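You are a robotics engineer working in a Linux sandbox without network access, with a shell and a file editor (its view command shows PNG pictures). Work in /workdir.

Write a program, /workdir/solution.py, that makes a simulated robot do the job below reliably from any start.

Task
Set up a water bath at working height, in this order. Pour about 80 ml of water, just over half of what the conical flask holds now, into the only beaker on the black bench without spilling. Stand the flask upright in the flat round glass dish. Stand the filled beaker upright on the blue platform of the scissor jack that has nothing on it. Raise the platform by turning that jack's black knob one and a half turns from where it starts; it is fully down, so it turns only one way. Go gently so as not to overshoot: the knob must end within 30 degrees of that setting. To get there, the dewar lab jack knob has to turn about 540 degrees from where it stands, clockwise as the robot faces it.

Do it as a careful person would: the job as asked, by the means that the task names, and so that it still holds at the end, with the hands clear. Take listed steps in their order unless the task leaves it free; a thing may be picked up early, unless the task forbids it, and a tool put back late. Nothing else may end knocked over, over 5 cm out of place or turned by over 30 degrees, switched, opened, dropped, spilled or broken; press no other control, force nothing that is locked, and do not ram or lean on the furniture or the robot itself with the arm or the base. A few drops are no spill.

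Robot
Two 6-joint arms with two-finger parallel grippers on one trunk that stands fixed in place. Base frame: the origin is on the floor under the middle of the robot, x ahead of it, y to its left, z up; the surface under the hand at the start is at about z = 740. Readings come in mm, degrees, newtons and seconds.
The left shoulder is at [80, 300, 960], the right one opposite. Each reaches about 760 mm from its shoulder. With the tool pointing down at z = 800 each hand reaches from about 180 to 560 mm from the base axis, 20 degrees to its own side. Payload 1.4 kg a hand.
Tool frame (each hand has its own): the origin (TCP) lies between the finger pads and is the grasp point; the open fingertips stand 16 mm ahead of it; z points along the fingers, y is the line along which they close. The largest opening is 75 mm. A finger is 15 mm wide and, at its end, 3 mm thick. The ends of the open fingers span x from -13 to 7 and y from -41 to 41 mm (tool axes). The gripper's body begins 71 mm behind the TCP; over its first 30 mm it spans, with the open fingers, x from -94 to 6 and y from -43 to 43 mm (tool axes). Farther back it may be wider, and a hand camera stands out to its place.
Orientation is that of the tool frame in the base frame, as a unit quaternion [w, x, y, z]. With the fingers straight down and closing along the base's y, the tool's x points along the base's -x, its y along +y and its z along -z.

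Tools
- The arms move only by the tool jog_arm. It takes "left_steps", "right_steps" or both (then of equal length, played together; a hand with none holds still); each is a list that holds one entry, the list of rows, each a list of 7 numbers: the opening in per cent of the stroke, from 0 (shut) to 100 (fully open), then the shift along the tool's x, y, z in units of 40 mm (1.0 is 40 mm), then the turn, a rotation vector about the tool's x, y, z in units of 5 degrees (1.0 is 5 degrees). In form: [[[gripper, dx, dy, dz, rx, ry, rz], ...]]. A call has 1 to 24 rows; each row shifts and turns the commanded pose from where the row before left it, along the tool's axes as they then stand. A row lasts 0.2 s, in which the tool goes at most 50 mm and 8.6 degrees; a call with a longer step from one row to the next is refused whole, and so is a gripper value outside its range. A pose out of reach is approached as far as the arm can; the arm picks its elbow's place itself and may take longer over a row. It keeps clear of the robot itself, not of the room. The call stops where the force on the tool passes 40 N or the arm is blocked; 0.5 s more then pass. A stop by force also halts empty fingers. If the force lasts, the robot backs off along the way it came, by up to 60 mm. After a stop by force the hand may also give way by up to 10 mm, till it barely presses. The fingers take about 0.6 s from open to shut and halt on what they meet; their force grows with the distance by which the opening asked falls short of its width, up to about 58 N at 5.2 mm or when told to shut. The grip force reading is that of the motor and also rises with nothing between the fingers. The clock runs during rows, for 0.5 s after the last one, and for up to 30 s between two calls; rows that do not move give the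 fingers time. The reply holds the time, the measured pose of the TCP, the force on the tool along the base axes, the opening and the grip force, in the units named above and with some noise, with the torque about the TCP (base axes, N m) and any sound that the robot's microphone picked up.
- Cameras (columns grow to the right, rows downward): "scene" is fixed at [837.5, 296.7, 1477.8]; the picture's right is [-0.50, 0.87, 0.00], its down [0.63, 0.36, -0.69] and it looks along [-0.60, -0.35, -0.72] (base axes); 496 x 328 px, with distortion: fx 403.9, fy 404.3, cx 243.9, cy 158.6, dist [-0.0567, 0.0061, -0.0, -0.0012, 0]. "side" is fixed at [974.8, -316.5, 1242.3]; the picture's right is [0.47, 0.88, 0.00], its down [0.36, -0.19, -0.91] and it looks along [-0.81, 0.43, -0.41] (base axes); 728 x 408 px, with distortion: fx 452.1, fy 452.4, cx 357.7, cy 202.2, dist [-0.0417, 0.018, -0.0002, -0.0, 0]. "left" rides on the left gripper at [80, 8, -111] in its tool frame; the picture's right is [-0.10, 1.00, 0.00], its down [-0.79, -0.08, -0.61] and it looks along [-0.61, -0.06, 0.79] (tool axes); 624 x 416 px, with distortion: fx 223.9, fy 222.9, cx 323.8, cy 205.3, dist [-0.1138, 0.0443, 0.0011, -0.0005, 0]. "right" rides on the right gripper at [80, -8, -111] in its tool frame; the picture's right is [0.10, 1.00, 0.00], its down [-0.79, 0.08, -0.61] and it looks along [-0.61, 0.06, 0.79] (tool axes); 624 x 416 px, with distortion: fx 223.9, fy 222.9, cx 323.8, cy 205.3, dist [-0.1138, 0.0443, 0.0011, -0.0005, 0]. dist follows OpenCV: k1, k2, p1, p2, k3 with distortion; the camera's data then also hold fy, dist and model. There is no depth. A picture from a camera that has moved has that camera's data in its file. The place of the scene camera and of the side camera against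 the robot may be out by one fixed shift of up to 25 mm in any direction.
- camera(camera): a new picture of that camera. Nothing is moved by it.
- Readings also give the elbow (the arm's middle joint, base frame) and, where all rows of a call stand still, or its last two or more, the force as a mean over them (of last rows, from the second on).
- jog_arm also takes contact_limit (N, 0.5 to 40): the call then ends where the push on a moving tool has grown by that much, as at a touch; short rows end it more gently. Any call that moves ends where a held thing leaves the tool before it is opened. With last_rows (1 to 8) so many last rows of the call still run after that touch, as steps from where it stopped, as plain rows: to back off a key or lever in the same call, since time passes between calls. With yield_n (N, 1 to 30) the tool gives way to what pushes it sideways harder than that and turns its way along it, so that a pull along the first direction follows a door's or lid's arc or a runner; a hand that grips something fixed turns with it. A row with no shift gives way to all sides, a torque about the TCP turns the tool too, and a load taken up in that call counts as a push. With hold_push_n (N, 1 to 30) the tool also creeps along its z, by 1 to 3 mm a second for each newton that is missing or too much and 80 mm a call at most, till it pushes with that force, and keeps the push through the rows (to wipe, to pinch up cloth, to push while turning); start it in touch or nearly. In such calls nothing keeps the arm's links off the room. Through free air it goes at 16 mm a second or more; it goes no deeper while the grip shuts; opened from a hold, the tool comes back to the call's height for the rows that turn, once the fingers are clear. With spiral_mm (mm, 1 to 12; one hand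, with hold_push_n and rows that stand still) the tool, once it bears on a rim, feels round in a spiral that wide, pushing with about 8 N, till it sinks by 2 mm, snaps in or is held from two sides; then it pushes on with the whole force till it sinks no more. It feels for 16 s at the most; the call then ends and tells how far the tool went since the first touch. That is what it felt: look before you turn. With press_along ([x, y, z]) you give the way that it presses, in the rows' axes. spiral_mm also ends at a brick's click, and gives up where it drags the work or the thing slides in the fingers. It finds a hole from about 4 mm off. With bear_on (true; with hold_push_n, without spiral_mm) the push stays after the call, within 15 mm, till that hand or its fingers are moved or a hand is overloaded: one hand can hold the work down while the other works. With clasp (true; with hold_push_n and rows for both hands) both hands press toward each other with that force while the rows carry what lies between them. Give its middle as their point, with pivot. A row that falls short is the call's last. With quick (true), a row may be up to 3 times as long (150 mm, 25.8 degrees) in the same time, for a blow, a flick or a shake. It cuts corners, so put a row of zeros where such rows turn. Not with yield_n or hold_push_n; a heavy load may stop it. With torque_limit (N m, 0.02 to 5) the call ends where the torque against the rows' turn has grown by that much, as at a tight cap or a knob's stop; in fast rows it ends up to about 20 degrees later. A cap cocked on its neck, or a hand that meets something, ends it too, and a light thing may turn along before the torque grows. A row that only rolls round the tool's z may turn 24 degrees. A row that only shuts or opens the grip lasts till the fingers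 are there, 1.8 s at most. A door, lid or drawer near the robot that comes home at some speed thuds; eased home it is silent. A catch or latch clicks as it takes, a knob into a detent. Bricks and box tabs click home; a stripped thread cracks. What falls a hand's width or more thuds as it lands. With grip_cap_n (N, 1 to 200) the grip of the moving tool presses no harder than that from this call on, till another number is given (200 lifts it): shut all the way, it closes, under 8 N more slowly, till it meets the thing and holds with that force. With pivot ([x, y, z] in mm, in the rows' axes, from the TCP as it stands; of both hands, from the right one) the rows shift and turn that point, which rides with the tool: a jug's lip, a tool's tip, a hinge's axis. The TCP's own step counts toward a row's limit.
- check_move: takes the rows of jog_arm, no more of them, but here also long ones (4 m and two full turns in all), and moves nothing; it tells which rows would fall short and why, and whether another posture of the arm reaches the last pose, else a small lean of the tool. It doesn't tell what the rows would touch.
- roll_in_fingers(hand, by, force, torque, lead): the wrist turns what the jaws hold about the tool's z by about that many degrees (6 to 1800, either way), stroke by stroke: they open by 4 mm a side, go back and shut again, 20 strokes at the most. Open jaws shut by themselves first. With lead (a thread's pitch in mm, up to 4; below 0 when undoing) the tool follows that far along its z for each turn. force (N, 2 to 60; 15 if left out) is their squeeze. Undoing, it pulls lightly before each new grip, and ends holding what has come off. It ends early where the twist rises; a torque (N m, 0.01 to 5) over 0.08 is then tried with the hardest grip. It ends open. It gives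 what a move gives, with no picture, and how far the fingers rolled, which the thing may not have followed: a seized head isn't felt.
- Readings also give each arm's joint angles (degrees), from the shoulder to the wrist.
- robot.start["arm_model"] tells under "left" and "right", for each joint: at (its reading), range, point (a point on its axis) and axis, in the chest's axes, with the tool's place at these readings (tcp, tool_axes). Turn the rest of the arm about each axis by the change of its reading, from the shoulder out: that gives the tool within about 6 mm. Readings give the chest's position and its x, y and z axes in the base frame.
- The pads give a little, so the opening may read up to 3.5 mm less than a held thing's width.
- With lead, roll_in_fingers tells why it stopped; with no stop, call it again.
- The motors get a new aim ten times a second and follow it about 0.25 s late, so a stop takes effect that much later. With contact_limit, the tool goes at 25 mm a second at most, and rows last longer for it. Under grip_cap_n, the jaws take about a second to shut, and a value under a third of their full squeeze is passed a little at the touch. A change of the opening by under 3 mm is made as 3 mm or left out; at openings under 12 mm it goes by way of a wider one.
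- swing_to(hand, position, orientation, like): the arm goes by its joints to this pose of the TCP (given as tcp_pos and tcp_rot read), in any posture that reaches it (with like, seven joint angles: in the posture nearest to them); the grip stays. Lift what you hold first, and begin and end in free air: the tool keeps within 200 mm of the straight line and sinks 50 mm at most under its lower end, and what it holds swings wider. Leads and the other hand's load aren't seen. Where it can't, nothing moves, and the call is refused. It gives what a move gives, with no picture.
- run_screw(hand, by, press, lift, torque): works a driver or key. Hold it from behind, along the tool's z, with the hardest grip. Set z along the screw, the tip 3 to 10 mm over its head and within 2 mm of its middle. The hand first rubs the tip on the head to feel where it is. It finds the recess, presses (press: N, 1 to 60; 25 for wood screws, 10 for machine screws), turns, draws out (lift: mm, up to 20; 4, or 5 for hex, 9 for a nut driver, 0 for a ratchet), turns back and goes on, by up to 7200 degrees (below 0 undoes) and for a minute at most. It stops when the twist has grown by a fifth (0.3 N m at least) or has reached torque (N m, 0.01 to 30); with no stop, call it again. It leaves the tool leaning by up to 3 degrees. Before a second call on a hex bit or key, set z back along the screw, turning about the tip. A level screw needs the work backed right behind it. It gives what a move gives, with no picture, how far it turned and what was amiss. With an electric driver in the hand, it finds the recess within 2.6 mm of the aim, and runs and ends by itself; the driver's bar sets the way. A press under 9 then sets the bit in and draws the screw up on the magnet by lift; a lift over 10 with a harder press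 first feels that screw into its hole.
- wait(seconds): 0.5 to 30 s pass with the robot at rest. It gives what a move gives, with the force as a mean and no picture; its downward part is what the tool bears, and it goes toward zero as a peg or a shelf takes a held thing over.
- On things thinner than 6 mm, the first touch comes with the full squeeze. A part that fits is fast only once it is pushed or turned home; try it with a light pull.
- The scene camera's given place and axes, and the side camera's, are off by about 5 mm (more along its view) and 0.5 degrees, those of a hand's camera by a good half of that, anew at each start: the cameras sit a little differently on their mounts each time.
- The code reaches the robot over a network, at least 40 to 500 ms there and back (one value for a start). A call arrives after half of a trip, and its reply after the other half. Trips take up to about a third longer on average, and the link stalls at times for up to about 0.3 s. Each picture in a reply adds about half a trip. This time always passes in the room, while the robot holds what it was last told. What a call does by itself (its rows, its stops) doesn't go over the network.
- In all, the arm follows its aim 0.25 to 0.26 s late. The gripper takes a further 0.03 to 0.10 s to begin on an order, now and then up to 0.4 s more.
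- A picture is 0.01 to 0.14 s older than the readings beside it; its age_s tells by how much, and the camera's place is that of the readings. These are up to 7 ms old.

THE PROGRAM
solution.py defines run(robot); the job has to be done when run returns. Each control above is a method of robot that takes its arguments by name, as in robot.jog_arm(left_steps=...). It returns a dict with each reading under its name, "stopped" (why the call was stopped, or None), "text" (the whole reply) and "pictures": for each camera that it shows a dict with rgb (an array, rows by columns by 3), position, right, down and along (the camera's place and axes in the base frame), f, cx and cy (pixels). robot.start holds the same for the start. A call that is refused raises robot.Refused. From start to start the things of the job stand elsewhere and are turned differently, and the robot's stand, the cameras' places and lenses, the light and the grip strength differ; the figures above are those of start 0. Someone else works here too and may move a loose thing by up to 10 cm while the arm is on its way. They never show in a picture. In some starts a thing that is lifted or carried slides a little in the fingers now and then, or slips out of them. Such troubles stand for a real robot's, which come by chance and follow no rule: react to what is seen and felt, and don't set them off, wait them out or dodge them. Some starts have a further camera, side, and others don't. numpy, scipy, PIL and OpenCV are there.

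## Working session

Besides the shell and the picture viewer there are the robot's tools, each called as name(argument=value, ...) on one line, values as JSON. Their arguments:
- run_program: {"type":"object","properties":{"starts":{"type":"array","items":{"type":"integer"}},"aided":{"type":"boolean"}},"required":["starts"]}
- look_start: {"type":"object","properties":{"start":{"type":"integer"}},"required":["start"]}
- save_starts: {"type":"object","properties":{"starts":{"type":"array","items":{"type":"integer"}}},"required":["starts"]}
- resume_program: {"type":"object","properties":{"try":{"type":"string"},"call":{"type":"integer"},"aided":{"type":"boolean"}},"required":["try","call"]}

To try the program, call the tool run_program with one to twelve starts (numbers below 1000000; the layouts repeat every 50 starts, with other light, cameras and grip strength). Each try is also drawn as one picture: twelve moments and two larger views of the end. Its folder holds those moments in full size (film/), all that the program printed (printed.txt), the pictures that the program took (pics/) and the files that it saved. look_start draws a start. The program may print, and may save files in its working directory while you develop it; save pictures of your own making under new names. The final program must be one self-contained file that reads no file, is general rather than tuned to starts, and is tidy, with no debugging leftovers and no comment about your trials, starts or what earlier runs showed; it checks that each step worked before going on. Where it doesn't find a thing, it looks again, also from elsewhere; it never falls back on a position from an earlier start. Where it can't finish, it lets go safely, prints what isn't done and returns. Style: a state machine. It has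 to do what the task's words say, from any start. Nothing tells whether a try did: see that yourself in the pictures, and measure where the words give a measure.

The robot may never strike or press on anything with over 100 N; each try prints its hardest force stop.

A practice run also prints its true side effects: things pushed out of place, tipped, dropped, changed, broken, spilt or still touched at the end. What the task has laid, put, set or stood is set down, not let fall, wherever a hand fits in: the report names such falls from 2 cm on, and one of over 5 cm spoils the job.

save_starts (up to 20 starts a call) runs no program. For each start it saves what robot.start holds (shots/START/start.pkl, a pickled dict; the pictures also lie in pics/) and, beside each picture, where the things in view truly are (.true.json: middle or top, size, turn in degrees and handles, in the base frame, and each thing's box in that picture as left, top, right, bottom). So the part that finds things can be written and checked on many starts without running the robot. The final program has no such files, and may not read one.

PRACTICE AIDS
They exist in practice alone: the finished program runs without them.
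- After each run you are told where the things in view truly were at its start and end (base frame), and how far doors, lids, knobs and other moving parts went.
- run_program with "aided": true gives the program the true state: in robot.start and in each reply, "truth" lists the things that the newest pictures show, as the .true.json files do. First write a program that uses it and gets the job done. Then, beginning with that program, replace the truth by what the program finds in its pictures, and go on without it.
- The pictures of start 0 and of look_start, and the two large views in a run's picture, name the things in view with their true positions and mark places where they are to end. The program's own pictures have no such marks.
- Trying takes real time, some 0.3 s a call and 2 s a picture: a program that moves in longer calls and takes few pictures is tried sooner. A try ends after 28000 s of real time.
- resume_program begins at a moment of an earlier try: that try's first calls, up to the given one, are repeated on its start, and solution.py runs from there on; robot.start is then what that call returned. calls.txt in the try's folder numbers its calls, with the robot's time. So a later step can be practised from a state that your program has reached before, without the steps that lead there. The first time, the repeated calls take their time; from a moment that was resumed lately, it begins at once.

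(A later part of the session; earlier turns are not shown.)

```bash
cd /workdir; cat src/p9_job.py
```

```text
# ---------------------------------------------------------------- the job

WANTED_ML, WANTED_TURN = 80.0, 540.0
FLASK_KG, BEAKER_KG = 0.26, 0.09  # as they stand at the start
POURING_DIPS, FLASK_DIPS, BEAKER_DIPS = (15, 25, 40), (55, 40, 70), (35, 45)
POISED = (55.0, 62.0)  # tilt and extra height at which the flask arrives over the beaker
BRIMMING, STEEPEST = 70.0, 104.0  # tilts between which the water runs
FIRST_DROP, ML_PER_DEGREE = 81.5, 10.0  # the tilt at which it starts, and how it goes on
POUR_SWEEP = ((96.0, 0.0), POISED, (80.0, 0.0), (55.0, 0.0), (68.0, 0.0))
RUBBING = (6, 7, 9, 11, 13, 7)  # radii of the rounds in which the flask seeks the dish; friction takes some mm off


def pouring(beaker, way, grasp, tilt, higher=0.0):
    """The tool's pose with the flask's lip over the beaker, tipped toward the azimuth way[0] and spun by way[1]."""
    az, spin = way
    tip = turn(tilt * heading(az + 90))
    above_rim = np.interp(tilt, (50, 60, 70, 80, 90), (64, 49, 38, 30, 26)) + higher
    lip = beaker + (BEAKER.height + above_rim) * UP + 2 * heading(az)
    return compose((lip - tip @ (145 * UP + 16 * heading(az)), tip @ rot_z(az + spin)), invert(grasp))


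def at_knob(jack, angle, side, turned=0.0, radius=28.0):
    """Tool pose with the fingers on the knob's two faces, `angle` degrees from straight above toward the jack's left."""
    outward = jack.R @ rot_x(-angle)[:, 2]
    closing = side * jack.R[:, 0]
    centre = jack.to_base([KNOB_X, 0, KNOB_Z + KNOB_RISE * turned])
    return centre + radius * outward, np.c_[np.cross(outward, closing), closing, -outward]


class Job(Hands):
    """A state machine: each state does one step, checks it, and returns the state that follows."""

    ATTEMPTS = 10

    def __init__(self, robot):
        super().__init__(robot)
        self.pourer, self.pouring_dip = "right", POURING_DIPS[0]
        self.poured, self.steepest, self.turned, self.first_phase = 0.0, 0.0, 0.0, None
        self.open_steps = [("pouring 80 ml into the beaker", self.arrange, [FLASK, BEAKER, DISH]),
                           ("standing the flask in the dish", self.stand_flask, [FLASK, BEAKER, DISH]),
                           ("standing the beaker on the jack", self.stand_beaker, [BEAKER]),
                           ("turning the knob", self.turn_knob, [])]

    @property
    def helper(self):
        return OTHER[self.pourer]

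    def run(self):
        state, troubles = self.prepare, 0
        while state is not None:
            try:
                state = state()
            except (Trouble, self.robot.Refused) as trouble:
                print("Trouble:", trouble)
                troubles += 1
                state = self.recover if troubles < self.ATTEMPTS else None
        self.withdraw()
        for name, *_ in self.open_steps:
            print("Not done:", name)

    # ---- states

    def prepare(self):
        self.find_jack()
        self.survey([FLASK, BEAKER, DISH])
        self.pourer = "left" if self.jack.to_own(self.places[FLASK])[1] > 0 else "right"
        return self.next_step

    def next_step(self):
        return self.open_steps[0][1] if self.open_steps else None

    def step_done(self):
        del self.open_steps[0]
        return self.next_step

    def recover(self):
        """Frees the hands and takes stock of the bench again."""
        if self.calibration.jack is None:
            return self.prepare
        for hand in SIDE:
            self.free_hand(hand)
        for hand in SIDE:
            self.park(hand)
        loose = self.open_steps[0][2]
        if loose and all(self.places.get(thing, BENCH * UP)[2] == BENCH for thing in loose):
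            self.survey(loose)
        return self.next_step

    def arrange(self):
        """Sees that the beaker stands where the flask can be tipped over it."""
        self.pourer, self.pouring_dip, _ = self.plan_transfer(FLASK, [self.places[FLASK]], [self.pourer, self.helper], POURING_DIPS)
        grasp, place = nominal_grasp(FLASK, self.pouring_dip), self.locate(BEAKER, self.helper)
        if place[2] == BENCH and self.plan_pour(place, grasp, 9):
            return self.pour
        hand, dip, _ = self.plan_transfer(BEAKER, [place], [self.helper], BEAKER_DIPS)
        for needed in (14, 9):
            for spot in self.spare_places(hand, BEAKER, nominal_grasp(BEAKER, dip), place, needed):
                if self.plan_pour(spot, grasp, needed):
                    self.take(hand, BEAKER, dip, BEAKER_KG + self.poured / 1000)
                    self.stand(hand, spot)
                    self.locate(BEAKER, hand)
                    return self.pour
        raise Trouble("there is no place to pour")

    def pour(self):
        arm, watcher = self.arms[self.pourer], self.arms[self.helper]
        if arm.thing is None:
            self.take(self.pourer, FLASK, self.pouring_dip, FLASK_KG - self.poured / 1000)
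        known = self.places[BEAKER]
        plan = self.plan_pour(known, arm.grasp, 9) or self.plan_pour(known, arm.grasp, 3)
        if not plan:
            return self.put_flask_back
        way, watch = plan
        self.go(self.helper, watch)
        self.carry(self.pourer, pouring(known, way, arm.grasp, *POISED))
        self.check_grip(self.pourer)
        beaker = self.spot(BEAKER, watcher.look())
        if beaker is None or apart(beaker, known) > 8:
            self.locate(BEAKER, self.helper)
            return self.pour
        self.places[BEAKER] = beaker
        try:
            filled = self.fill(beaker, way)
        finally:
            self.tip_to(beaker, way, POISED[0], 2.5)
            arm.move(pouring(beaker, way, arm.grasp, *POISED), 12)
            self.allow_for_sinking(way)
        if not filled:
            return self.pour
        self.step_done()
        return self.put_flask_back

    def put_flask_back(self):
        """Stands the flask where it can be taken again with steep fingers."""
        steep = nominal_grasp(FLASK, FLASK_DIPS[0])
        self.put_back(self.pourer, lambda place: self.plan_grip(self.pourer, FLASK, place, steep)[1] > 6)
        return self.next_step

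    def stand_flask(self):
        """Takes the flask anew with steep fingers, so that the camera shows its foot, and feels it into the dish."""
        self.park(self.helper)
        if FLASK in self.leans:
            return self.lift_flask_off
        if self.places[FLASK][2] == BENCH + IN_DISH:
            return self.check_flask
        dish = self.locate(DISH, self.pourer)
        hand, dip, _ = self.plan_transfer(FLASK, [dish + IN_DISH * UP], [self.pourer, self.helper], FLASK_DIPS)
        self.take(hand, FLASK, dip, FLASK_KG - self.poured / 1000)
        self.seat_flask(hand, self.aim_at_dish(hand))
        return self.check_flask

    def lift_flask_off(self):
        """Moves a flask that sits badly from the dish to the bench, where it can be taken straight again."""
        hand, dip, _ = self.plan_transfer(FLASK, [self.places[FLASK]], [self.pourer], FLASK_DIPS)
        self.take(hand, FLASK, dip, FLASK_KG - self.poured / 1000)
        return self.put_flask_back

    def check_flask(self):
        foot = self.places[FLASK]
        views = list(filter(None, [self.look_at(self.pourer, foot + 40 * UP, swing, 45, 260) for swing in (-25, 30)]))
        match, place, lean = FLASK.fit_lean(views, foot)
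        if match < FLASK.threshold:
            self.places[FLASK] = at_height(foot, BENCH)
            raise Trouble("the flask is not seen in the dish")
        dish, match = DISH.search(views, plan_grid(place, 60, 3.0, BENCH).reshape(-1, 3))
        beside = match > DISH.threshold and apart(dish, place) > 14
        if beside or np.linalg.norm(lean) > 5:
            self.places[FLASK], self.leans[FLASK] = place - 1.5 * UP, lean
            self.places[DISH] = dish if beside else self.places[DISH]
            raise Trouble("the flask does not sit in the dish")
        self.park(self.pourer)
        return self.step_done

    def stand_beaker(self):
        if self.well_on_platform(self.locate(BEAKER, self.helper)):
            return self.check_beaker
        toward = unit(at_height(arm_root(self.helper) - self.jack.origin, 0))
        goals = [at_height(self.jack.origin + offset * toward, PLATE_TOP) for offset in (0, 15, 30)]
        hand, dip, goal = self.plan_transfer(BEAKER, goals, [self.helper, self.pourer], BEAKER_DIPS)
        self.take(hand, BEAKER, dip, BEAKER_KG + self.poured / 1000)
        self.stand(hand, goal)
        return self.check_beaker

    def check_beaker(self):
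        for hand, swing in itertools.product((self.helper, self.pourer), (0, 30)):
            view = self.look_at(hand, self.places[BEAKER] + 30 * UP, swing, 45, 260)
            place = view and self.spot(BEAKER, view)
            if place is not None and self.well_on_platform(place):
                return self.step_done
        raise Trouble("the beaker is not seen on the platform")

    def well_on_platform(self, place):
        return place[2] == PLATE_TOP and (abs(self.jack.to_own(place)[:2]) < PLATE_HALF - BEAKER.radius - 10).all()

    def turn_knob(self):
        for hand in SIDE:
            self.park(hand)
        hand, side, first, last = self.plan_strokes()
        watcher, watch = self.plan_knob_view(hand, side, first, last)
        self.arms[hand].grip(34)
        for _ in range(int(1.3 * WANTED_TURN / (first - last)) + 6):
            self.go(watcher, watch)
            self.read_knob(self.arms[watcher])
            left = WANTED_TURN - self.turned
            if abs(left) < 8:
                return self.step_done
            stroke, middle = left / np.ceil(abs(left) / (first - last)), (first + last) / 2
            self.stroke(hand, side, middle + stroke / 2, middle - stroke / 2)
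        raise Trouble("the knob does not follow the hand")

    def withdraw(self):
        """Leaves both hands empty and clear, as far as that can be done safely."""
        for action, hand in itertools.product((self.free_hand, self.park) if self.open_steps else (self.park,), SIDE):
            try:
                action(hand)
            except (Trouble, self.robot.Refused) as trouble:
                print("Trouble:", trouble)

    # ---- pouring

    def plan_pour(self, beaker, grasp, needed):
        """A way of tipping the flask over a beaker, and a pose to watch it from, with this margin; or None.

        The stream runs more forward than sideways of the hand, so that it misses the lower finger.
        """
        hand, arm = self.pourer, self.arms[self.pourer]
        room = self.room(hand, [FLASK, BEAKER], PARKED)
        room.posts.append((beaker, 27, BENCH + 80))
        bearing, load = azimuth(beaker - arm_root(hand)), balls_at(FLASK.balls(), grasp)
        ways = [(bearing + side * a, -side * spin) for spin in (30, 40) for a in range(50, 141, 10) for side in (1, -1)]
        sweeps = [[pouring(beaker, way, grasp, *stage) for stage in POUR_SWEEP] for way in ways]
        margins = np.array([self.margin(hand, sweep, room, 35, load, needed) for sweep in sweeps])
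        for i in np.argsort(-np.minimum(margins, 15), kind="stable")[:8]:
            if margins[i] > needed:
                watch = self.plan_watch(beaker, np.array([np.vstack([
                    arm_balls(arm, arm.joints(pose), 35), balls_at(load, pose)]) for pose in sweeps[i]]))
                if watch is not None:
                    return ways[i], watch
        return None

    def plan_watch(self, beaker, swept):
        """A pose from which the helper's camera sees the water rise, clear of the pouring arm's sweep; or None."""
        hand, point = self.helper, beaker + 25 * UP
        room = self.room(hand, [BEAKER])
        room.posts.append((beaker, BEAKER.radius, BENCH + BEAKER.height))
        room.other_arm = np.vstack([room.other_arm, *swept])
        sight = Room(self.jack, other_arm=np.vstack(swept[[0, 2]]))
        options = []
        for az in azimuth(beaker - arm_root(hand)) + np.arange(-90, 91, 15):
            behind = np.array([[*(beaker + d * heading(az + a) + 2 * UP), 0] for d in (60, 105) for a in (-15, 15)])
            backdrop = min(sight.gaps(behind, False).min(), 0) / 2
            options += [(distance / 20 + abs(roll) / 20 + elevation / 4 - backdrop, az, elevation, distance, 25, roll)
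                        for elevation in (28, 36) for distance in (240, 280, 320) for roll in (0, -40, 40)]
        for _, *option in sorted(options):
            pose = look_pose(hand, point, *option)
            if self.margin(hand, [pose], room, enough=8) > 8:
                eye = pose[0] + pose[1] @ CAMERA_PLACE[hand]
                line = np.array([[*(point + (eye - point) * t), 15] for t in np.linspace(0.2, 0.9, 8)])
                if sight.gaps(line, False).min() > 0:
                    return pose
        return None

    def tip_to(self, beaker, way, tilt, pace):
        """Tips the flask about its lip, by `pace` degrees a row."""
        arm = self.arms[self.pourer]
        now = np.arccos(compose(arm.aim, arm.grasp)[1][2, 2]) / DEG
        stations = [pouring(beaker, way, arm.grasp, t) for t in np.linspace(now, tilt, int(abs(tilt - now) / 5) + 2)]
        self.steepest = max(self.steepest, tilt)
        arm.lead(smooth([arm.aim] + stations, 4 * pace, pace))

    def allow_for_sinking(self, way):
        """If the flask had to be tipped farther than its shape calls for, it has sunk about the pads by the difference."""
        arm = self.arms[self.pourer]
        sunk = (self.steepest - FIRST_DROP - self.poured / ML_PER_DEGREE) / np.cos(way[1] * DEG)
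        if sunk > 3:
            arm.grasp = compose((np.zeros(3), rot_y(-sunk)), arm.grasp)
        self.steepest = 0.0

    def fill(self, beaker, way):
        """Tips the flask little by little until the beaker holds enough. Returns False if the beaker is moved."""
        arm, watcher = self.arms[self.pourer], self.arms[self.helper]
        tilt = BRIMMING
        self.tip_to(beaker, way, tilt, 2.5)
        arm.settle(tolerance=3, tries=2)
        views = [watcher.glance() for _ in range(2)]
        place, match = BEAKER.refine(views, beaker)
        gauge = LevelGauge(views, place, self.poured == 0)

        def read(pause, count):
            self.robot.wait(seconds=pause)
            views = [watcher.glance() for _ in range(count)]
            if BEAKER.refine(views[-1:], place)[1] < 0.55 * BEAKER.threshold:
                return False
            self.poured = float(np.median([gauge.millilitres(view) for view in views]))
            arm.mass = FLASK_KG - self.poured / 1000
            return True

        while match > 0.7 * BEAKER.threshold and tilt < STEEPEST:
            tilt += 1.8 if self.poured == 0 else np.clip((WANTED_ML - self.poured) / 25, 0.4, 1.3)
            self.tip_to(beaker, way, tilt, 0.5)
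            if not read(*((1.0, 1) if self.poured < 45 else (2.5, 2))):
                return False
            if self.poured > WANTED_ML - 3:
                self.tip_to(beaker, way, tilt - 7, 1.5)
                if not read(5.0, 3):
                    return False
                if self.poured > WANTED_ML - 5:
                    return True
        if tilt < STEEPEST:
            return False
        raise Trouble("the water does not run")

    # ---- the dish

    def plan_dish_view(self, hand):
        """A tool pose near the dish from which the camera sees it past the held flask, or None."""
        arm, dish = self.arms[hand], self.places[DISH]
        az = self.plan_grip(hand, FLASK, dish + IN_DISH * UP, arm.grasp)[0]
        if az is None:
            raise Trouble("the dish is out of reach")
        rim = dish + np.array([50 * heading(a) for a in range(0, 360, 30)])

        def poses_of(option):
            swing, ahead, aside, height = option
            pose = holding(dish + rot_z(az + swing) @ [ahead, aside, height], az + swing, arm.grasp)
            eye = pose[0] + pose[1] @ CAMERA_PLACE[hand]
            seen = (rim - eye) @ pose[1] @ CAMERA_AXES[hand]
            seen = seen[:, :2] / seen[:, 2:]
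            clear = (seen[:, 1] > -0.95).all() and (seen[:, 1] < -0.1).all() and (abs(seen[:, 0]) < 1.2).all()
            return [pose] if clear and not Room.robot_hides(eye, dish) else [moved(pose, 1e4 * UP)]

        options = [(swing, ahead, aside, height) for height in (30, 65, 100) for swing in (0, -20, 20, -45, 45)
                   for ahead in (0, -30, -60, -90, -130) for aside in (-110, 110)]
        option, margin = self.best(hand, options, poses_of, self.room(hand, other=PARKED), arm.width, arm.load_balls, 15)
        return poses_of(option)[0] if margin >= 3 else None

    def aim_at_dish(self, hand):
        """Looks at the dish and the held flask in one picture. Returns the place to aim the flask's foot at."""
        arm = self.arms[hand]
        for _ in range(3):
            known, pose = self.places[DISH], self.plan_dish_view(hand)
            if pose is None:
                return known
            self.carry(hand, pose)
            view = self.check_grip(hand)
            FLASK.hide_in(view, arm.load_pose)
            dish = self.spot(DISH, view)
            if dish is None:
                break
            self.places[DISH] = dish
            if apart(dish, known) < 7:
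                return dish
        raise Trouble("the dish is not where it was")

    def seat_flask(self, hand, dish):
        """Rubs the foot lightly round on the dish's rim; where it drops in, it stays in and takes the dish along."""
        arm = self.arms[hand]
        if self.touch_down(hand, dish + ON_RIM * UP, self.bring(hand, dish, 32)) is None:
            raise Trouble("the flask finds no rim")
        middle = moved(arm.aim, -1.5 * UP)
        for radius in RUBBING:
            feet = []
            for arc in np.split(np.arange(0, 360, 15), 3):
                arm.lead([moved(middle, radius * heading(a)) for a in arc])
                feet.append(arm.load_pose[0])
            middle = moved(middle, at_height(dish - np.mean(feet, axis=0), 0))
        arm.move(middle, 3)
        self.places[DISH] = at_height(arm.load_pose[0], BENCH)
        self.let_go(hand, self.places[DISH] + IN_DISH * UP)

    # ---- the knob

    def plan_strokes(self):
        """The hand, the way round it is held, and the first and last angle of its longest free stroke."""
        def margin(hand, side, angle):
            room, least = self.room(hand, other=PARKED), np.inf
            for radius in (28, 55, 73):
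                q = self.calibration.joints_for(hand, at_knob(self.jack, angle, side, 0, radius))
                if joint_margin(q) < 0:
                    return -1.0
                least = min(least, joint_margin(q) + 3, room.gaps(arm_balls(self.arms[hand], q, 34)[FAR_FROM_TIPS]).min())
            return least

        angles = np.arange(-50, 56, 2.5)
        margins = {way: np.array([margin(*way, angle) for angle in angles]) for way in itertools.product(SIDE, (1, -1))}
        for needed, shortest in ((8, 25), (5, 15), (2, 10)):
            runs = [(*way, angles[run.stop - 1], angles[run.start]) for way, row in margins.items()
                    for run, in ndimage.find_objects(ndimage.label(row > needed)[0])]
            runs = [run for run in runs if run[2] - run[3] >= shortest]
            if runs:
                return max(runs, key=lambda run: run[2] - run[3])
        raise Trouble("the knob is out of reach")

    def plan_knob_view(self, hand, side, first, last):
        """The hand and pose that see the knob's face best; the idle hand has to keep clear of the strokes."""
        arm, centre, idle_room = self.arms[hand], self.jack.to_base([KNOB_FACE, 0, KNOB_Z]), self.room(OTHER[hand])
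        idle_room.other_arm = np.vstack([arm_balls(arm, arm.joints(at_knob(self.jack, a, side, 0, r)), 34)
                                         for a in np.linspace(first, last, 6) for r in (28, 73)])
        options = []
        for watcher, room, bonus in ((OTHER[hand], idle_room, 0.1), (hand, None, 0.0)):
            pose = self.viewpoint(watcher, centre, self.jack.yaw, 30, 230, 30, room)
            if pose is not None:
                facing = unit(centre - pose[0] - pose[1] @ CAMERA_PLACE[watcher]) @ self.jack.R[:, 0]
                options.append((facing + bonus, watcher, pose))
        if not options:
            raise Trouble("the knob cannot be seen")
        return max(options, key=lambda option: option[0])[1:]

    def read_knob(self, arm):
        """Corrects the count of degrees turned by where the knob's lobes are seen."""
        arm.rest(2)
        phase, match = lobe_phase(arm.glance(), self.jack, KNOB_Z + KNOB_RISE * self.turned)
        if match > 0.4:
            if self.first_phase is None:
                self.first_phase = phase - self.turned
            self.turned += wrap(phase - self.first_phase - self.turned, 360 / LOBES)

    def stroke(self, hand, side, first, last):
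        """Pinches the knob's faces, swings the hand round its axis, and lets go."""
        arm = self.arms[hand]

        def pose(angle, radius=28.0, more=0.0):
            return at_knob(self.jack, angle, side, self.turned + more, radius)

        def angle_now():
            outward = -arm.pose[1][:, 2] @ self.jack.R
            return np.arctan2(outward[1], outward[2]) / DEG

        if self.at_the_knob(hand):
            arm.lead(smooth([arm.aim] + [pose(a, 55) for a in np.linspace(angle_now(), first, 6)], 15, 6))
        else:
            self.go(hand, pose(first, 73))
        arm.move(pose(first), 7)
        arm.settle(tolerance=2.5, tries=2)
        arm.grip(0, rows=2)
        if not 10 < arm.width < 24:
            raise Trouble("the fingers missed the knob")
        before = angle_now()
        try:
            arm.lead(smooth([pose(a, more=first - a) for a in np.linspace(first, last, 13)], 10, 4))
        finally:
            self.turned += 0.97 * (before - angle_now())
        arm.grip(34, rows=2)
        arm.move(pose(last, 55), 9)


def run(robot):
    Job(robot).run()
```

```bash
cd /workdir; cat src/p8_hands.py; cat src/p5_arm.py
```

```text
# ---------------------------------------------------------------- handling the glassware

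GRIP_HEIGHT, GRIP_WIDTH = {FLASK: 116.0, BEAKER: 50.0}, {FLASK: 33.0, BEAKER: 69.0}
AZIMUTHS = sorted(range(-110, 111, 10), key=abs)
SIGHT_DIP = 32.0  # with flatter fingers the camera does not show the foot of a held thing
ON_RIM, IN_DISH = 13.5, 10.0  # the flask's foot is as wide as the dish, and sinks into it only this little
TO_THE_BEAD = 26.0  # a flask that slides through the fingers is caught by its bead


def nominal_grasp(thing, dip):
    """The thing's pose in the tool's axes, with the fingers `dip` degrees below level; its own x is where they head."""
    return invert((GRIP_HEIGHT[thing] * UP, tool_axes(0, dip)))


def dip_of(grasp):
    return -np.arcsin(grasp[1][2, 2]) / DEG


def holding(place, az, grasp, axes=np.eye(3)):
    """The tool's pose when what it holds is at a place, upright unless `axes` lean, and the fingers head to `az`."""
    return compose((place, axes @ rot_z(az)), invert(grasp))


def backed_off(pose, distance):
    return moved(pose, -distance * pose[1][:, 2])


def sighting(grip, grasp, distance=75.0):
    """A pose short of a grip, with the fingers dipped so far that the camera shows the whole thing."""
    p, R = backed_off(grip, distance)
    return p, R @ rot_y(max(10.0, 43 - dip_of(grasp)))


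def apart(a, b):
    return np.linalg.norm((a - b)[:2])


class Hands(Rig):
    """Takes things and stands them down."""

    def plan_grip(self, hand, thing, place, grasp, axes=np.eye(3)):
        """From which azimuth the hand can take the thing at a place, or leave it there: (azimuth, margin)."""
        bearing = azimuth(place - arm_root(hand))
        there = [other for other, known in self.places.items() if other is thing or apart(known, place) < 25]

        def poses_of(az):
            pose = holding(place, az, grasp, axes)
            return pose, backed_off(pose, 75), moved(pose, 30 * UP), sighting(pose, grasp), sighting(pose, grasp, 48)

        return self.best(hand, [bearing + a for a in AZIMUTHS], poses_of, self.room(hand, there, PARKED), plenty=20)

    def plan_transfer(self, thing, goals, hands, dips):
        """The first hand, dip and goal with room to take the thing from its place to there, else the roomiest."""
        best = (None, 2.0)
        for hand, dip in itertools.product(hands, dips):
            grasp = nominal_grasp(thing, dip)
            at_start = self.plan_grip(hand, thing, self.places[thing], grasp, self.axes_of(thing))[1]
            for goal in goals if at_start > best[1] else ():
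                margin = min(at_start, self.plan_grip(hand, thing, goal, grasp)[1])
                if margin >= 12:
                    return hand, dip, goal
                if margin > best[1]:
                    best = ((hand, dip, goal), margin)
        if best[0] is None:
            raise Trouble("there is no room to move the %s" % thing.name)
        return best[0]

    def spare_places(self, hand, thing, grasp, near, needed):
        """Free places on the bench where the hand can leave the thing with this margin, the nearest first."""
        spots = self.jack.to_base(plan_grid((-50, 0), 300, 20, BENCH).reshape(-1, 3))
        gaps = self.room(hand, [thing], PARKED).gaps(np.c_[spots + 20 * UP, np.full(len(spots), thing.radius)], False)
        spots = spots[(gaps > 22) & (self.jack.to_own(spots)[:, 0] > BENCH_EDGE + 50)]
        return (spot for spot in sorted(spots, key=lambda spot: apart(spot, near))
                if self.plan_grip(hand, thing, spot, grasp)[1] > needed)

    def close_in(self, hand, thing, grasp):
        """Brings the open fingers round a thing, looking as it goes. Returns the azimuth to which they head."""
        arm = self.arms[hand]
        for _ in range(5):
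            known, axes = self.places[thing], self.axes_of(thing)
            az, margin = self.plan_grip(hand, thing, known, grasp, axes)
            if margin < 2:
                raise Trouble("the %s cannot be gripped where it stands" % thing.name)
            self.go(hand, sighting(holding(known, az, grasp, axes), grasp))
            place = self.spot(thing, arm.look())
            hidden = place is None
            place = self.places[thing] = self.locate(thing, hand) if hidden else place
            if np.linalg.norm(place - known) > 7:
                continue
            if hidden:
                self.go(hand, sighting(holding(place, az, grasp, axes), grasp))
            arm.move(sighting(holding(place, az, grasp, axes), grasp, 48), 10)
            nearer, match = (place, 1.0) if hidden else thing.refine([arm.look()], place, axes)
            if match > 0.6 * thing.threshold and apart(nearer, place) < 4:
                self.places[thing] = (place + nearer) / 2
                grip = holding(self.places[thing], az, grasp, axes)
                arm.move(backed_off(grip, 35), 8)
                arm.settle(tolerance=2, tries=2)
                arm.move(grip, 7)
                arm.settle(tolerance=2, tries=2)
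                return az
            arm.move(sighting(holding(place, az, grasp, axes), grasp), 10)
        raise Trouble("the %s does not stay in place" % thing.name)

    def take(self, hand, thing, dip, mass):
        """Grips a thing and lifts it clear."""
        arm, grasp = self.arms[hand], nominal_grasp(thing, dip)
        arm.grip(75)
        az = self.close_in(hand, thing, grasp)
        arm.grip(0, rows=2)
        if abs(arm.width - GRIP_WIDTH[thing]) > 5:
            raise Trouble("the fingers missed the %s" % thing.name)
        arm.thing, arm.taken_from, arm.held_width = thing, self.places.pop(thing), arm.width
        place, axes = compose(invert(arm.pose), (arm.taken_from, self.axes_of(thing) @ rot_z(az)))
        arm.grasp = (place * [1, 0, 1], rot_y(turn_of(axes @ grasp[1].T)[1]) @ grasp[1])
        self.leans.pop(thing, None)
        arm.target = arm.joints(arm.pose)
        arm.bear(mass)
        arm.move(holding(arm.taken_from + 28 * UP, az, arm.grasp), 8)
        self.check_grip(hand)

    def follow_load(self, hand):
        """Looks how the held thing lies in the fingers now. Returns the picture, and whether it has slid down."""
        arm = self.arms[hand]
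        view = arm.look()
        if arm.width < arm.held_width - 7:
            raise Trouble("the %s has slipped out" % arm.thing.name)
        whole = dip_of(arm.grasp) > SIGHT_DIP
        shape, pivots = HELD_FLASK if arm.thing is FLASK else arm.thing, range(-12, 13, 2) if whole else (-3, 0, 3)
        kept, lower = (fit_in_hand(shape, view, arm.pose, arm.grasp, pivots, slides, (-1, 0, 1), 1.2)
                       for slides in (np.arange(-6, 8, 1.5), np.arange(-36, -11, 1.5)))
        slid = lower[0] > kept[0] + 0.07
        if arm.thing is FLASK and arm.width > arm.held_width + 1.2:
            slid, arm.grasp = True, (arm.grasp[0] - TO_THE_BEAD * arm.grasp[1][:, 2], arm.grasp[1])
        elif slid:
            arm.grasp = lower[1]
        elif whole and arm.thing is FLASK:
            arm.grasp = fit_in_hand(FLASK, view, arm.pose, arm.grasp, np.arange(-16, 16.1, 0.5), [0], np.arange(-3, 3.1, 0.5), 0.8)[1]
        elif whole and abs(dip_of(kept[1]) - dip_of(arm.grasp)) > 5:
            arm.grasp = kept[1]
        arm.held_width = arm.width
        return view, slid

    def check_grip(self, hand):
        """Makes sure that the thing is still held as it was taken. Returns the picture."""
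        view, slid = self.follow_load(hand)
        if slid:
            raise Trouble("the %s has slid in the fingers" % self.arms[hand].thing.name)
        return view

    def bring(self, hand, place, height):
        """Carries the held thing to hang upright over a place. Returns the azimuth to which the fingers head."""
        arm = self.arms[hand]
        az, margin = self.plan_grip(hand, arm.thing, place, arm.grasp)
        if margin < 0:
            raise Trouble("the %s cannot be set down there" % arm.thing.name)
        self.carry(hand, holding(place + height * UP, az, arm.grasp))
        return az

    def touch_down(self, hand, place, az):
        """Lowers the held thing toward a place in small steps. Returns the height at which it stops following, or None."""
        arm = self.arms[hand]
        arm.move(holding(place + 6 * UP, az, arm.grasp), 3)
        for _ in range(8):
            before = arm.load_pose[0][2]
            arm.lead(between(arm.aim, moved(arm.aim, -3 * UP), 1.6, 1))
            if before - arm.load_pose[0][2] < 1.2 and arm.pose[0][2] > arm.aim[0][2] + 2:
                return arm.load_pose[0][2]
        return None

    def lower(self, hand, place):
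        """Lowers the held thing upright onto a place. Returns whether it came all the way down."""
        arm = self.arms[hand]
        foot, axes = arm.load_pose
        if apart(foot, place) < 15 and foot[2] < place[2] + 12:
            az = azimuth(axes[:, 0])
        else:
            az = self.bring(hand, place, 28)
            self.follow_load(hand)
            arm.move(holding(place + 18 * UP, az, arm.grasp), 6)
            arm.settle(tolerance=2.5, tries=3)
        self.touch_down(hand, place, az)
        return arm.load_pose[0][2] < place[2] + 11

    def stand(self, hand, place):
        """Sets the held thing down at a place; if something is in the way there, at a spare place on the bench."""
        arm = self.arms[hand]
        if not self.lower(hand, place) and place[2] == BENCH:
            arm.move(moved(arm.aim, 35 * UP), 8)
            spare = (spot for spot in self.spare_places(hand, arm.thing, arm.grasp, place, 9) if apart(spot, place) > 110)
            place = next(spare, place)
            self.lower(hand, place)
        self.let_go(hand, place)

    def put_back(self, hand, suits=lambda place: True):
        """Stands the held thing on the bench: where it came from, or else on the nearest spare place that suits."""
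        arm = self.arms[hand]
        places = itertools.chain([arm.taken_from] if arm.taken_from[2] == BENCH else [],
                                 self.spare_places(hand, arm.thing, arm.grasp, arm.taken_from, 6))
        self.stand(hand, next(filter(suits, places), arm.taken_from))

    def let_go(self, hand, place):
        """Hands the weight over to the support, opens the fingers and draws them away."""
        arm = self.arms[hand]
        arm.relax()
        self.places[arm.thing], arm.thing = place, None
        arm.grip(75, rows=2)
        arm.move(backed_off(arm.aim, 75), 8)

    def free_hand(self, hand):
        """After trouble: stands down what the hand still holds, or else opens it and draws it back."""
        arm = self.arms[hand]
        arm.rest(2)
        if arm.thing is not None and arm.width > arm.held_width - 7:
            arm.regain_step()
            return self.put_back(hand)
        if arm.thing is not None:
            self.places[arm.thing], arm.thing = self.landing(arm.load_pose[0]), None
            arm.bear(0.0)
        if arm.opening < 100 or self.room(hand).clearance(arm, arm.q, arm.width) < 5:
            arm.grip(34 if self.at_the_knob(hand) else 75, rows=2)
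            arm.move(backed_off(arm.aim, 60), 8)
        arm.regain_step()

    def landing(self, point):
        """Where a thing comes to stand that leaves the fingers at this point."""
        if (abs(self.jack.to_own(point)[:2]) < PLATE_HALF + 15).all():
            return at_height(point, PLATE_TOP)
        return at_height(point, BENCH + IN_DISH * (DISH in self.places and apart(point, self.places[DISH]) < 20))

    def at_the_knob(self, hand):
        return np.linalg.norm(self.jack.to_own(self.arms[hand].pose[0]) - [KNOB_X, 0, KNOB_Z]) < 66


# ---------------------------------------------------------------- moving an arm

class Trouble(Exception):
    """A step did not work."""


class Arm:
    """Moves one hand to true poses, allowing for the calibration and for the lag and sag of its soft joints."""

    LAG = np.array([0.18, 0.6, 0.42, 0.27, 0.29, 0.3])
    STIFFNESS = np.array([80.0, 80, 80, 10, 10, 10])

    def __init__(self, robot, hand, calibration):
        self.robot, self.hand, self.calibration = robot, hand, calibration
        self.opening = 100.0
        self.sag, self.direction = np.zeros(6), np.zeros(6)
        self.thing, self.grasp, self.taken_from, self.mass, self.held_width = None, None, None, 0.0, 0.0
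        self.read(robot.start)
        self.command, self.target, self.in_step = self.reading, self.q, True

    def read(self, reply):
        w, x, y, z = reply[self.hand + "_tcp_rot"]
        self.reading = (np.array(reply[self.hand + "_tcp_pos"], float), Rotation.from_quat([x, y, z, w]).as_matrix())
        self.q = np.delete(np.array(reply[self.hand + "_joint angles"], float), 2)
        self.width = float(reply[self.hand + "_grip_width"])
        self.force = np.array(reply.get(self.hand + "_mean force", reply[self.hand + "_contact_force"]), float)
        self.reply = reply

    @property
    def pose(self):
        """Where the tool truly is."""
        p0, R0 = forward(self.hand, self.q)
        p, R = self.calibration.true_pose(self.hand, self.q)
        return p + R @ R0.T @ (self.reading[0] - p0), R @ R0.T @ self.reading[1]

    @property
    def load_pose(self):
        """Where the held thing truly is."""
        return compose(self.pose, self.grasp)

    @property
    def load_balls(self):
        return None if self.thing is None else balls_at(self.thing.balls(), self.grasp)

    @property
    def aim(self):
        """The true pose that the tool was last sent to."""
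        return self.calibration.true_pose(self.hand, self.target)

    def joints(self, pose):
        q = self.calibration.joints_for(self.hand, pose)
        if joint_margin(q) < -6:
            raise Trouble("a pose is out of the %s arm's reach" % self.hand)
        return np.clip(q, JOINT_LOW + 1, JOINT_HIGH - 1)

    def droop(self, q):
        """Degrees by which the load pulls each joint off its command."""
        if not self.mass:
            return np.zeros(6)
        centre = (self.grasp[0] + 45 * self.grasp[1][:, 2], np.eye(3))
        heights = np.array([compose(forward(self.hand, q + d), centre)[0][2] for d in np.vstack([np.zeros(6), np.eye(6)])])
        return -9.81e-3 * self.mass * (heights[1:] - heights[0]) / DEG ** 2 / self.STIFFNESS

    def _command_for(self, q):
        moving = abs(q - self.target) > 0.04
        self.direction = np.where(moving, np.sign(q - self.target), self.direction)
        self.target = q
        command = q + self.sag + self.LAG * self.direction - self.droop(q)
        return forward(self.hand, np.clip(command, JOINT_LOW + 0.3, JOINT_HIGH - 0.3))

    def _send(self, commands, **options):
        """Plays commanded poses as rows. Returns why the robot stopped, or None."""
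        rows, last = [], self.command
        for command in commands:
            for p, R in between(last, command, 48, 8.4):
                rows.append([self.opening, *(last[1].T @ (p - last[0]) / 40), *(turn_of(last[1].T @ R) / 5)])
                last = (p, R)
        self.command = last
        for k in range(0, len(rows), 24):
            steps = [[[float(x) for x in row] for row in rows[k:k + 24]]]
            self.read(self.robot.jog_arm(**{self.hand + "_steps": steps}, **options))
            stop = self.reply["stopped"] or ("out of reach" if "hand out of reach" in self.reply["text"] else None)
            if stop:
                self.command, self.target, self.direction = self.reading, self.q, np.zeros(6)
                self.in_step = False
                return stop
        return None

    def regain_step(self):
        """After a stop the robot's commanded pose is known only roughly; an absolute move makes it exact again."""
        if self.in_step:
            return
        x, y, z, w = Rotation.from_matrix(self.command[1]).as_quat()
        try:
            self.read(self.robot.swing_to(hand=self.hand, position=self.command[0].tolist(), orientation=[w, x, y, z],
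                                          like=np.insert(self.q, 2, 0).tolist()))
            self.in_step = not self.reply["stopped"]
        except self.robot.Refused:
            pass

    def lead(self, poses):
        """One row for each true pose."""
        stop = self.follow_joints([self.joints(pose) for pose in poses])
        if stop:
            raise Trouble("the %s arm was stopped: %s" % (self.hand, stop))

    def follow_joints(self, path, **options):
        return self._send([self._command_for(q) for q in path], **options)

    def move(self, pose, step=20.0, angle=5.0):
        """Straight line to a true pose."""
        self.lead(smooth([self.aim, pose], step, angle))

    def rest(self, rows=2, **options):
        return self._send([self.command] * rows, **options)

    def bear(self, mass):
        """Takes up a weight (kg), or hands it over to what the thing stands on, without moving the tool."""
        commands, sag = [], self.sag
        for share, self.mass in zip(np.linspace(1, 0, 6), np.linspace(self.mass, mass, 6)):
            self.sag, self.direction = sag * share, self.direction * share
            commands.append(self._command_for(self.target))
        return self._send(commands[1:])

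    def relax(self):
        """Stops pressing and bearing: commands the pose that the tool has."""
        self.sag, self.direction, self.mass = np.zeros(6), np.zeros(6), 0.0
        self.target = self.joints(self.pose)
        return self._send(between(self.command, self._command_for(self.target), 3, 1))

    def grip(self, width, rows=1, **options):
        self.opening = float(np.clip(width / 0.75, 0, 100))
        return self.rest(rows, **options)

    def settle(self, pose=None, tolerance=1.0, tries=5):
        """Works the joints through their friction until the tool is at the pose. Returns the error left, in mm."""
        pose = self.aim if pose is None else pose
        goal = self.joints(pose)
        for attempt in range(tries + 1):
            p, R = self.pose
            error = np.linalg.norm(p - pose[0]) + 1.0 * np.linalg.norm(turn_of(R.T @ pose[1]))
            if error < tolerance or attempt == tries:
                return error
            miss = goal - self.joints(self.pose)
            wanted = abs(miss) > 0.06
            self.sag = self.sag + wanted * (miss - (goal - self.target))
            self.direction = np.where(wanted, np.sign(miss), self.direction)
            self.target = np.where(wanted, goal, self.target)
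            self._send([self._command_for(self.target)] * 2)

    def glance(self):
        """A picture from the hand's camera, placed by the calibration as it stands."""
        view = View(self.hand, self.robot.camera(camera=self.hand)["pictures"][self.hand])
        view.joints = self.q
        view.hide_hand(self.width)
        self.calibration.place(view)
        return view

    def look(self, spread=0.3):
        """A picture taken at rest; where it shows the jack, it also improves the calibration."""
        self.rest(2)
        view = self.glance()
        self.calibration.add(view, spread)
        return view
```

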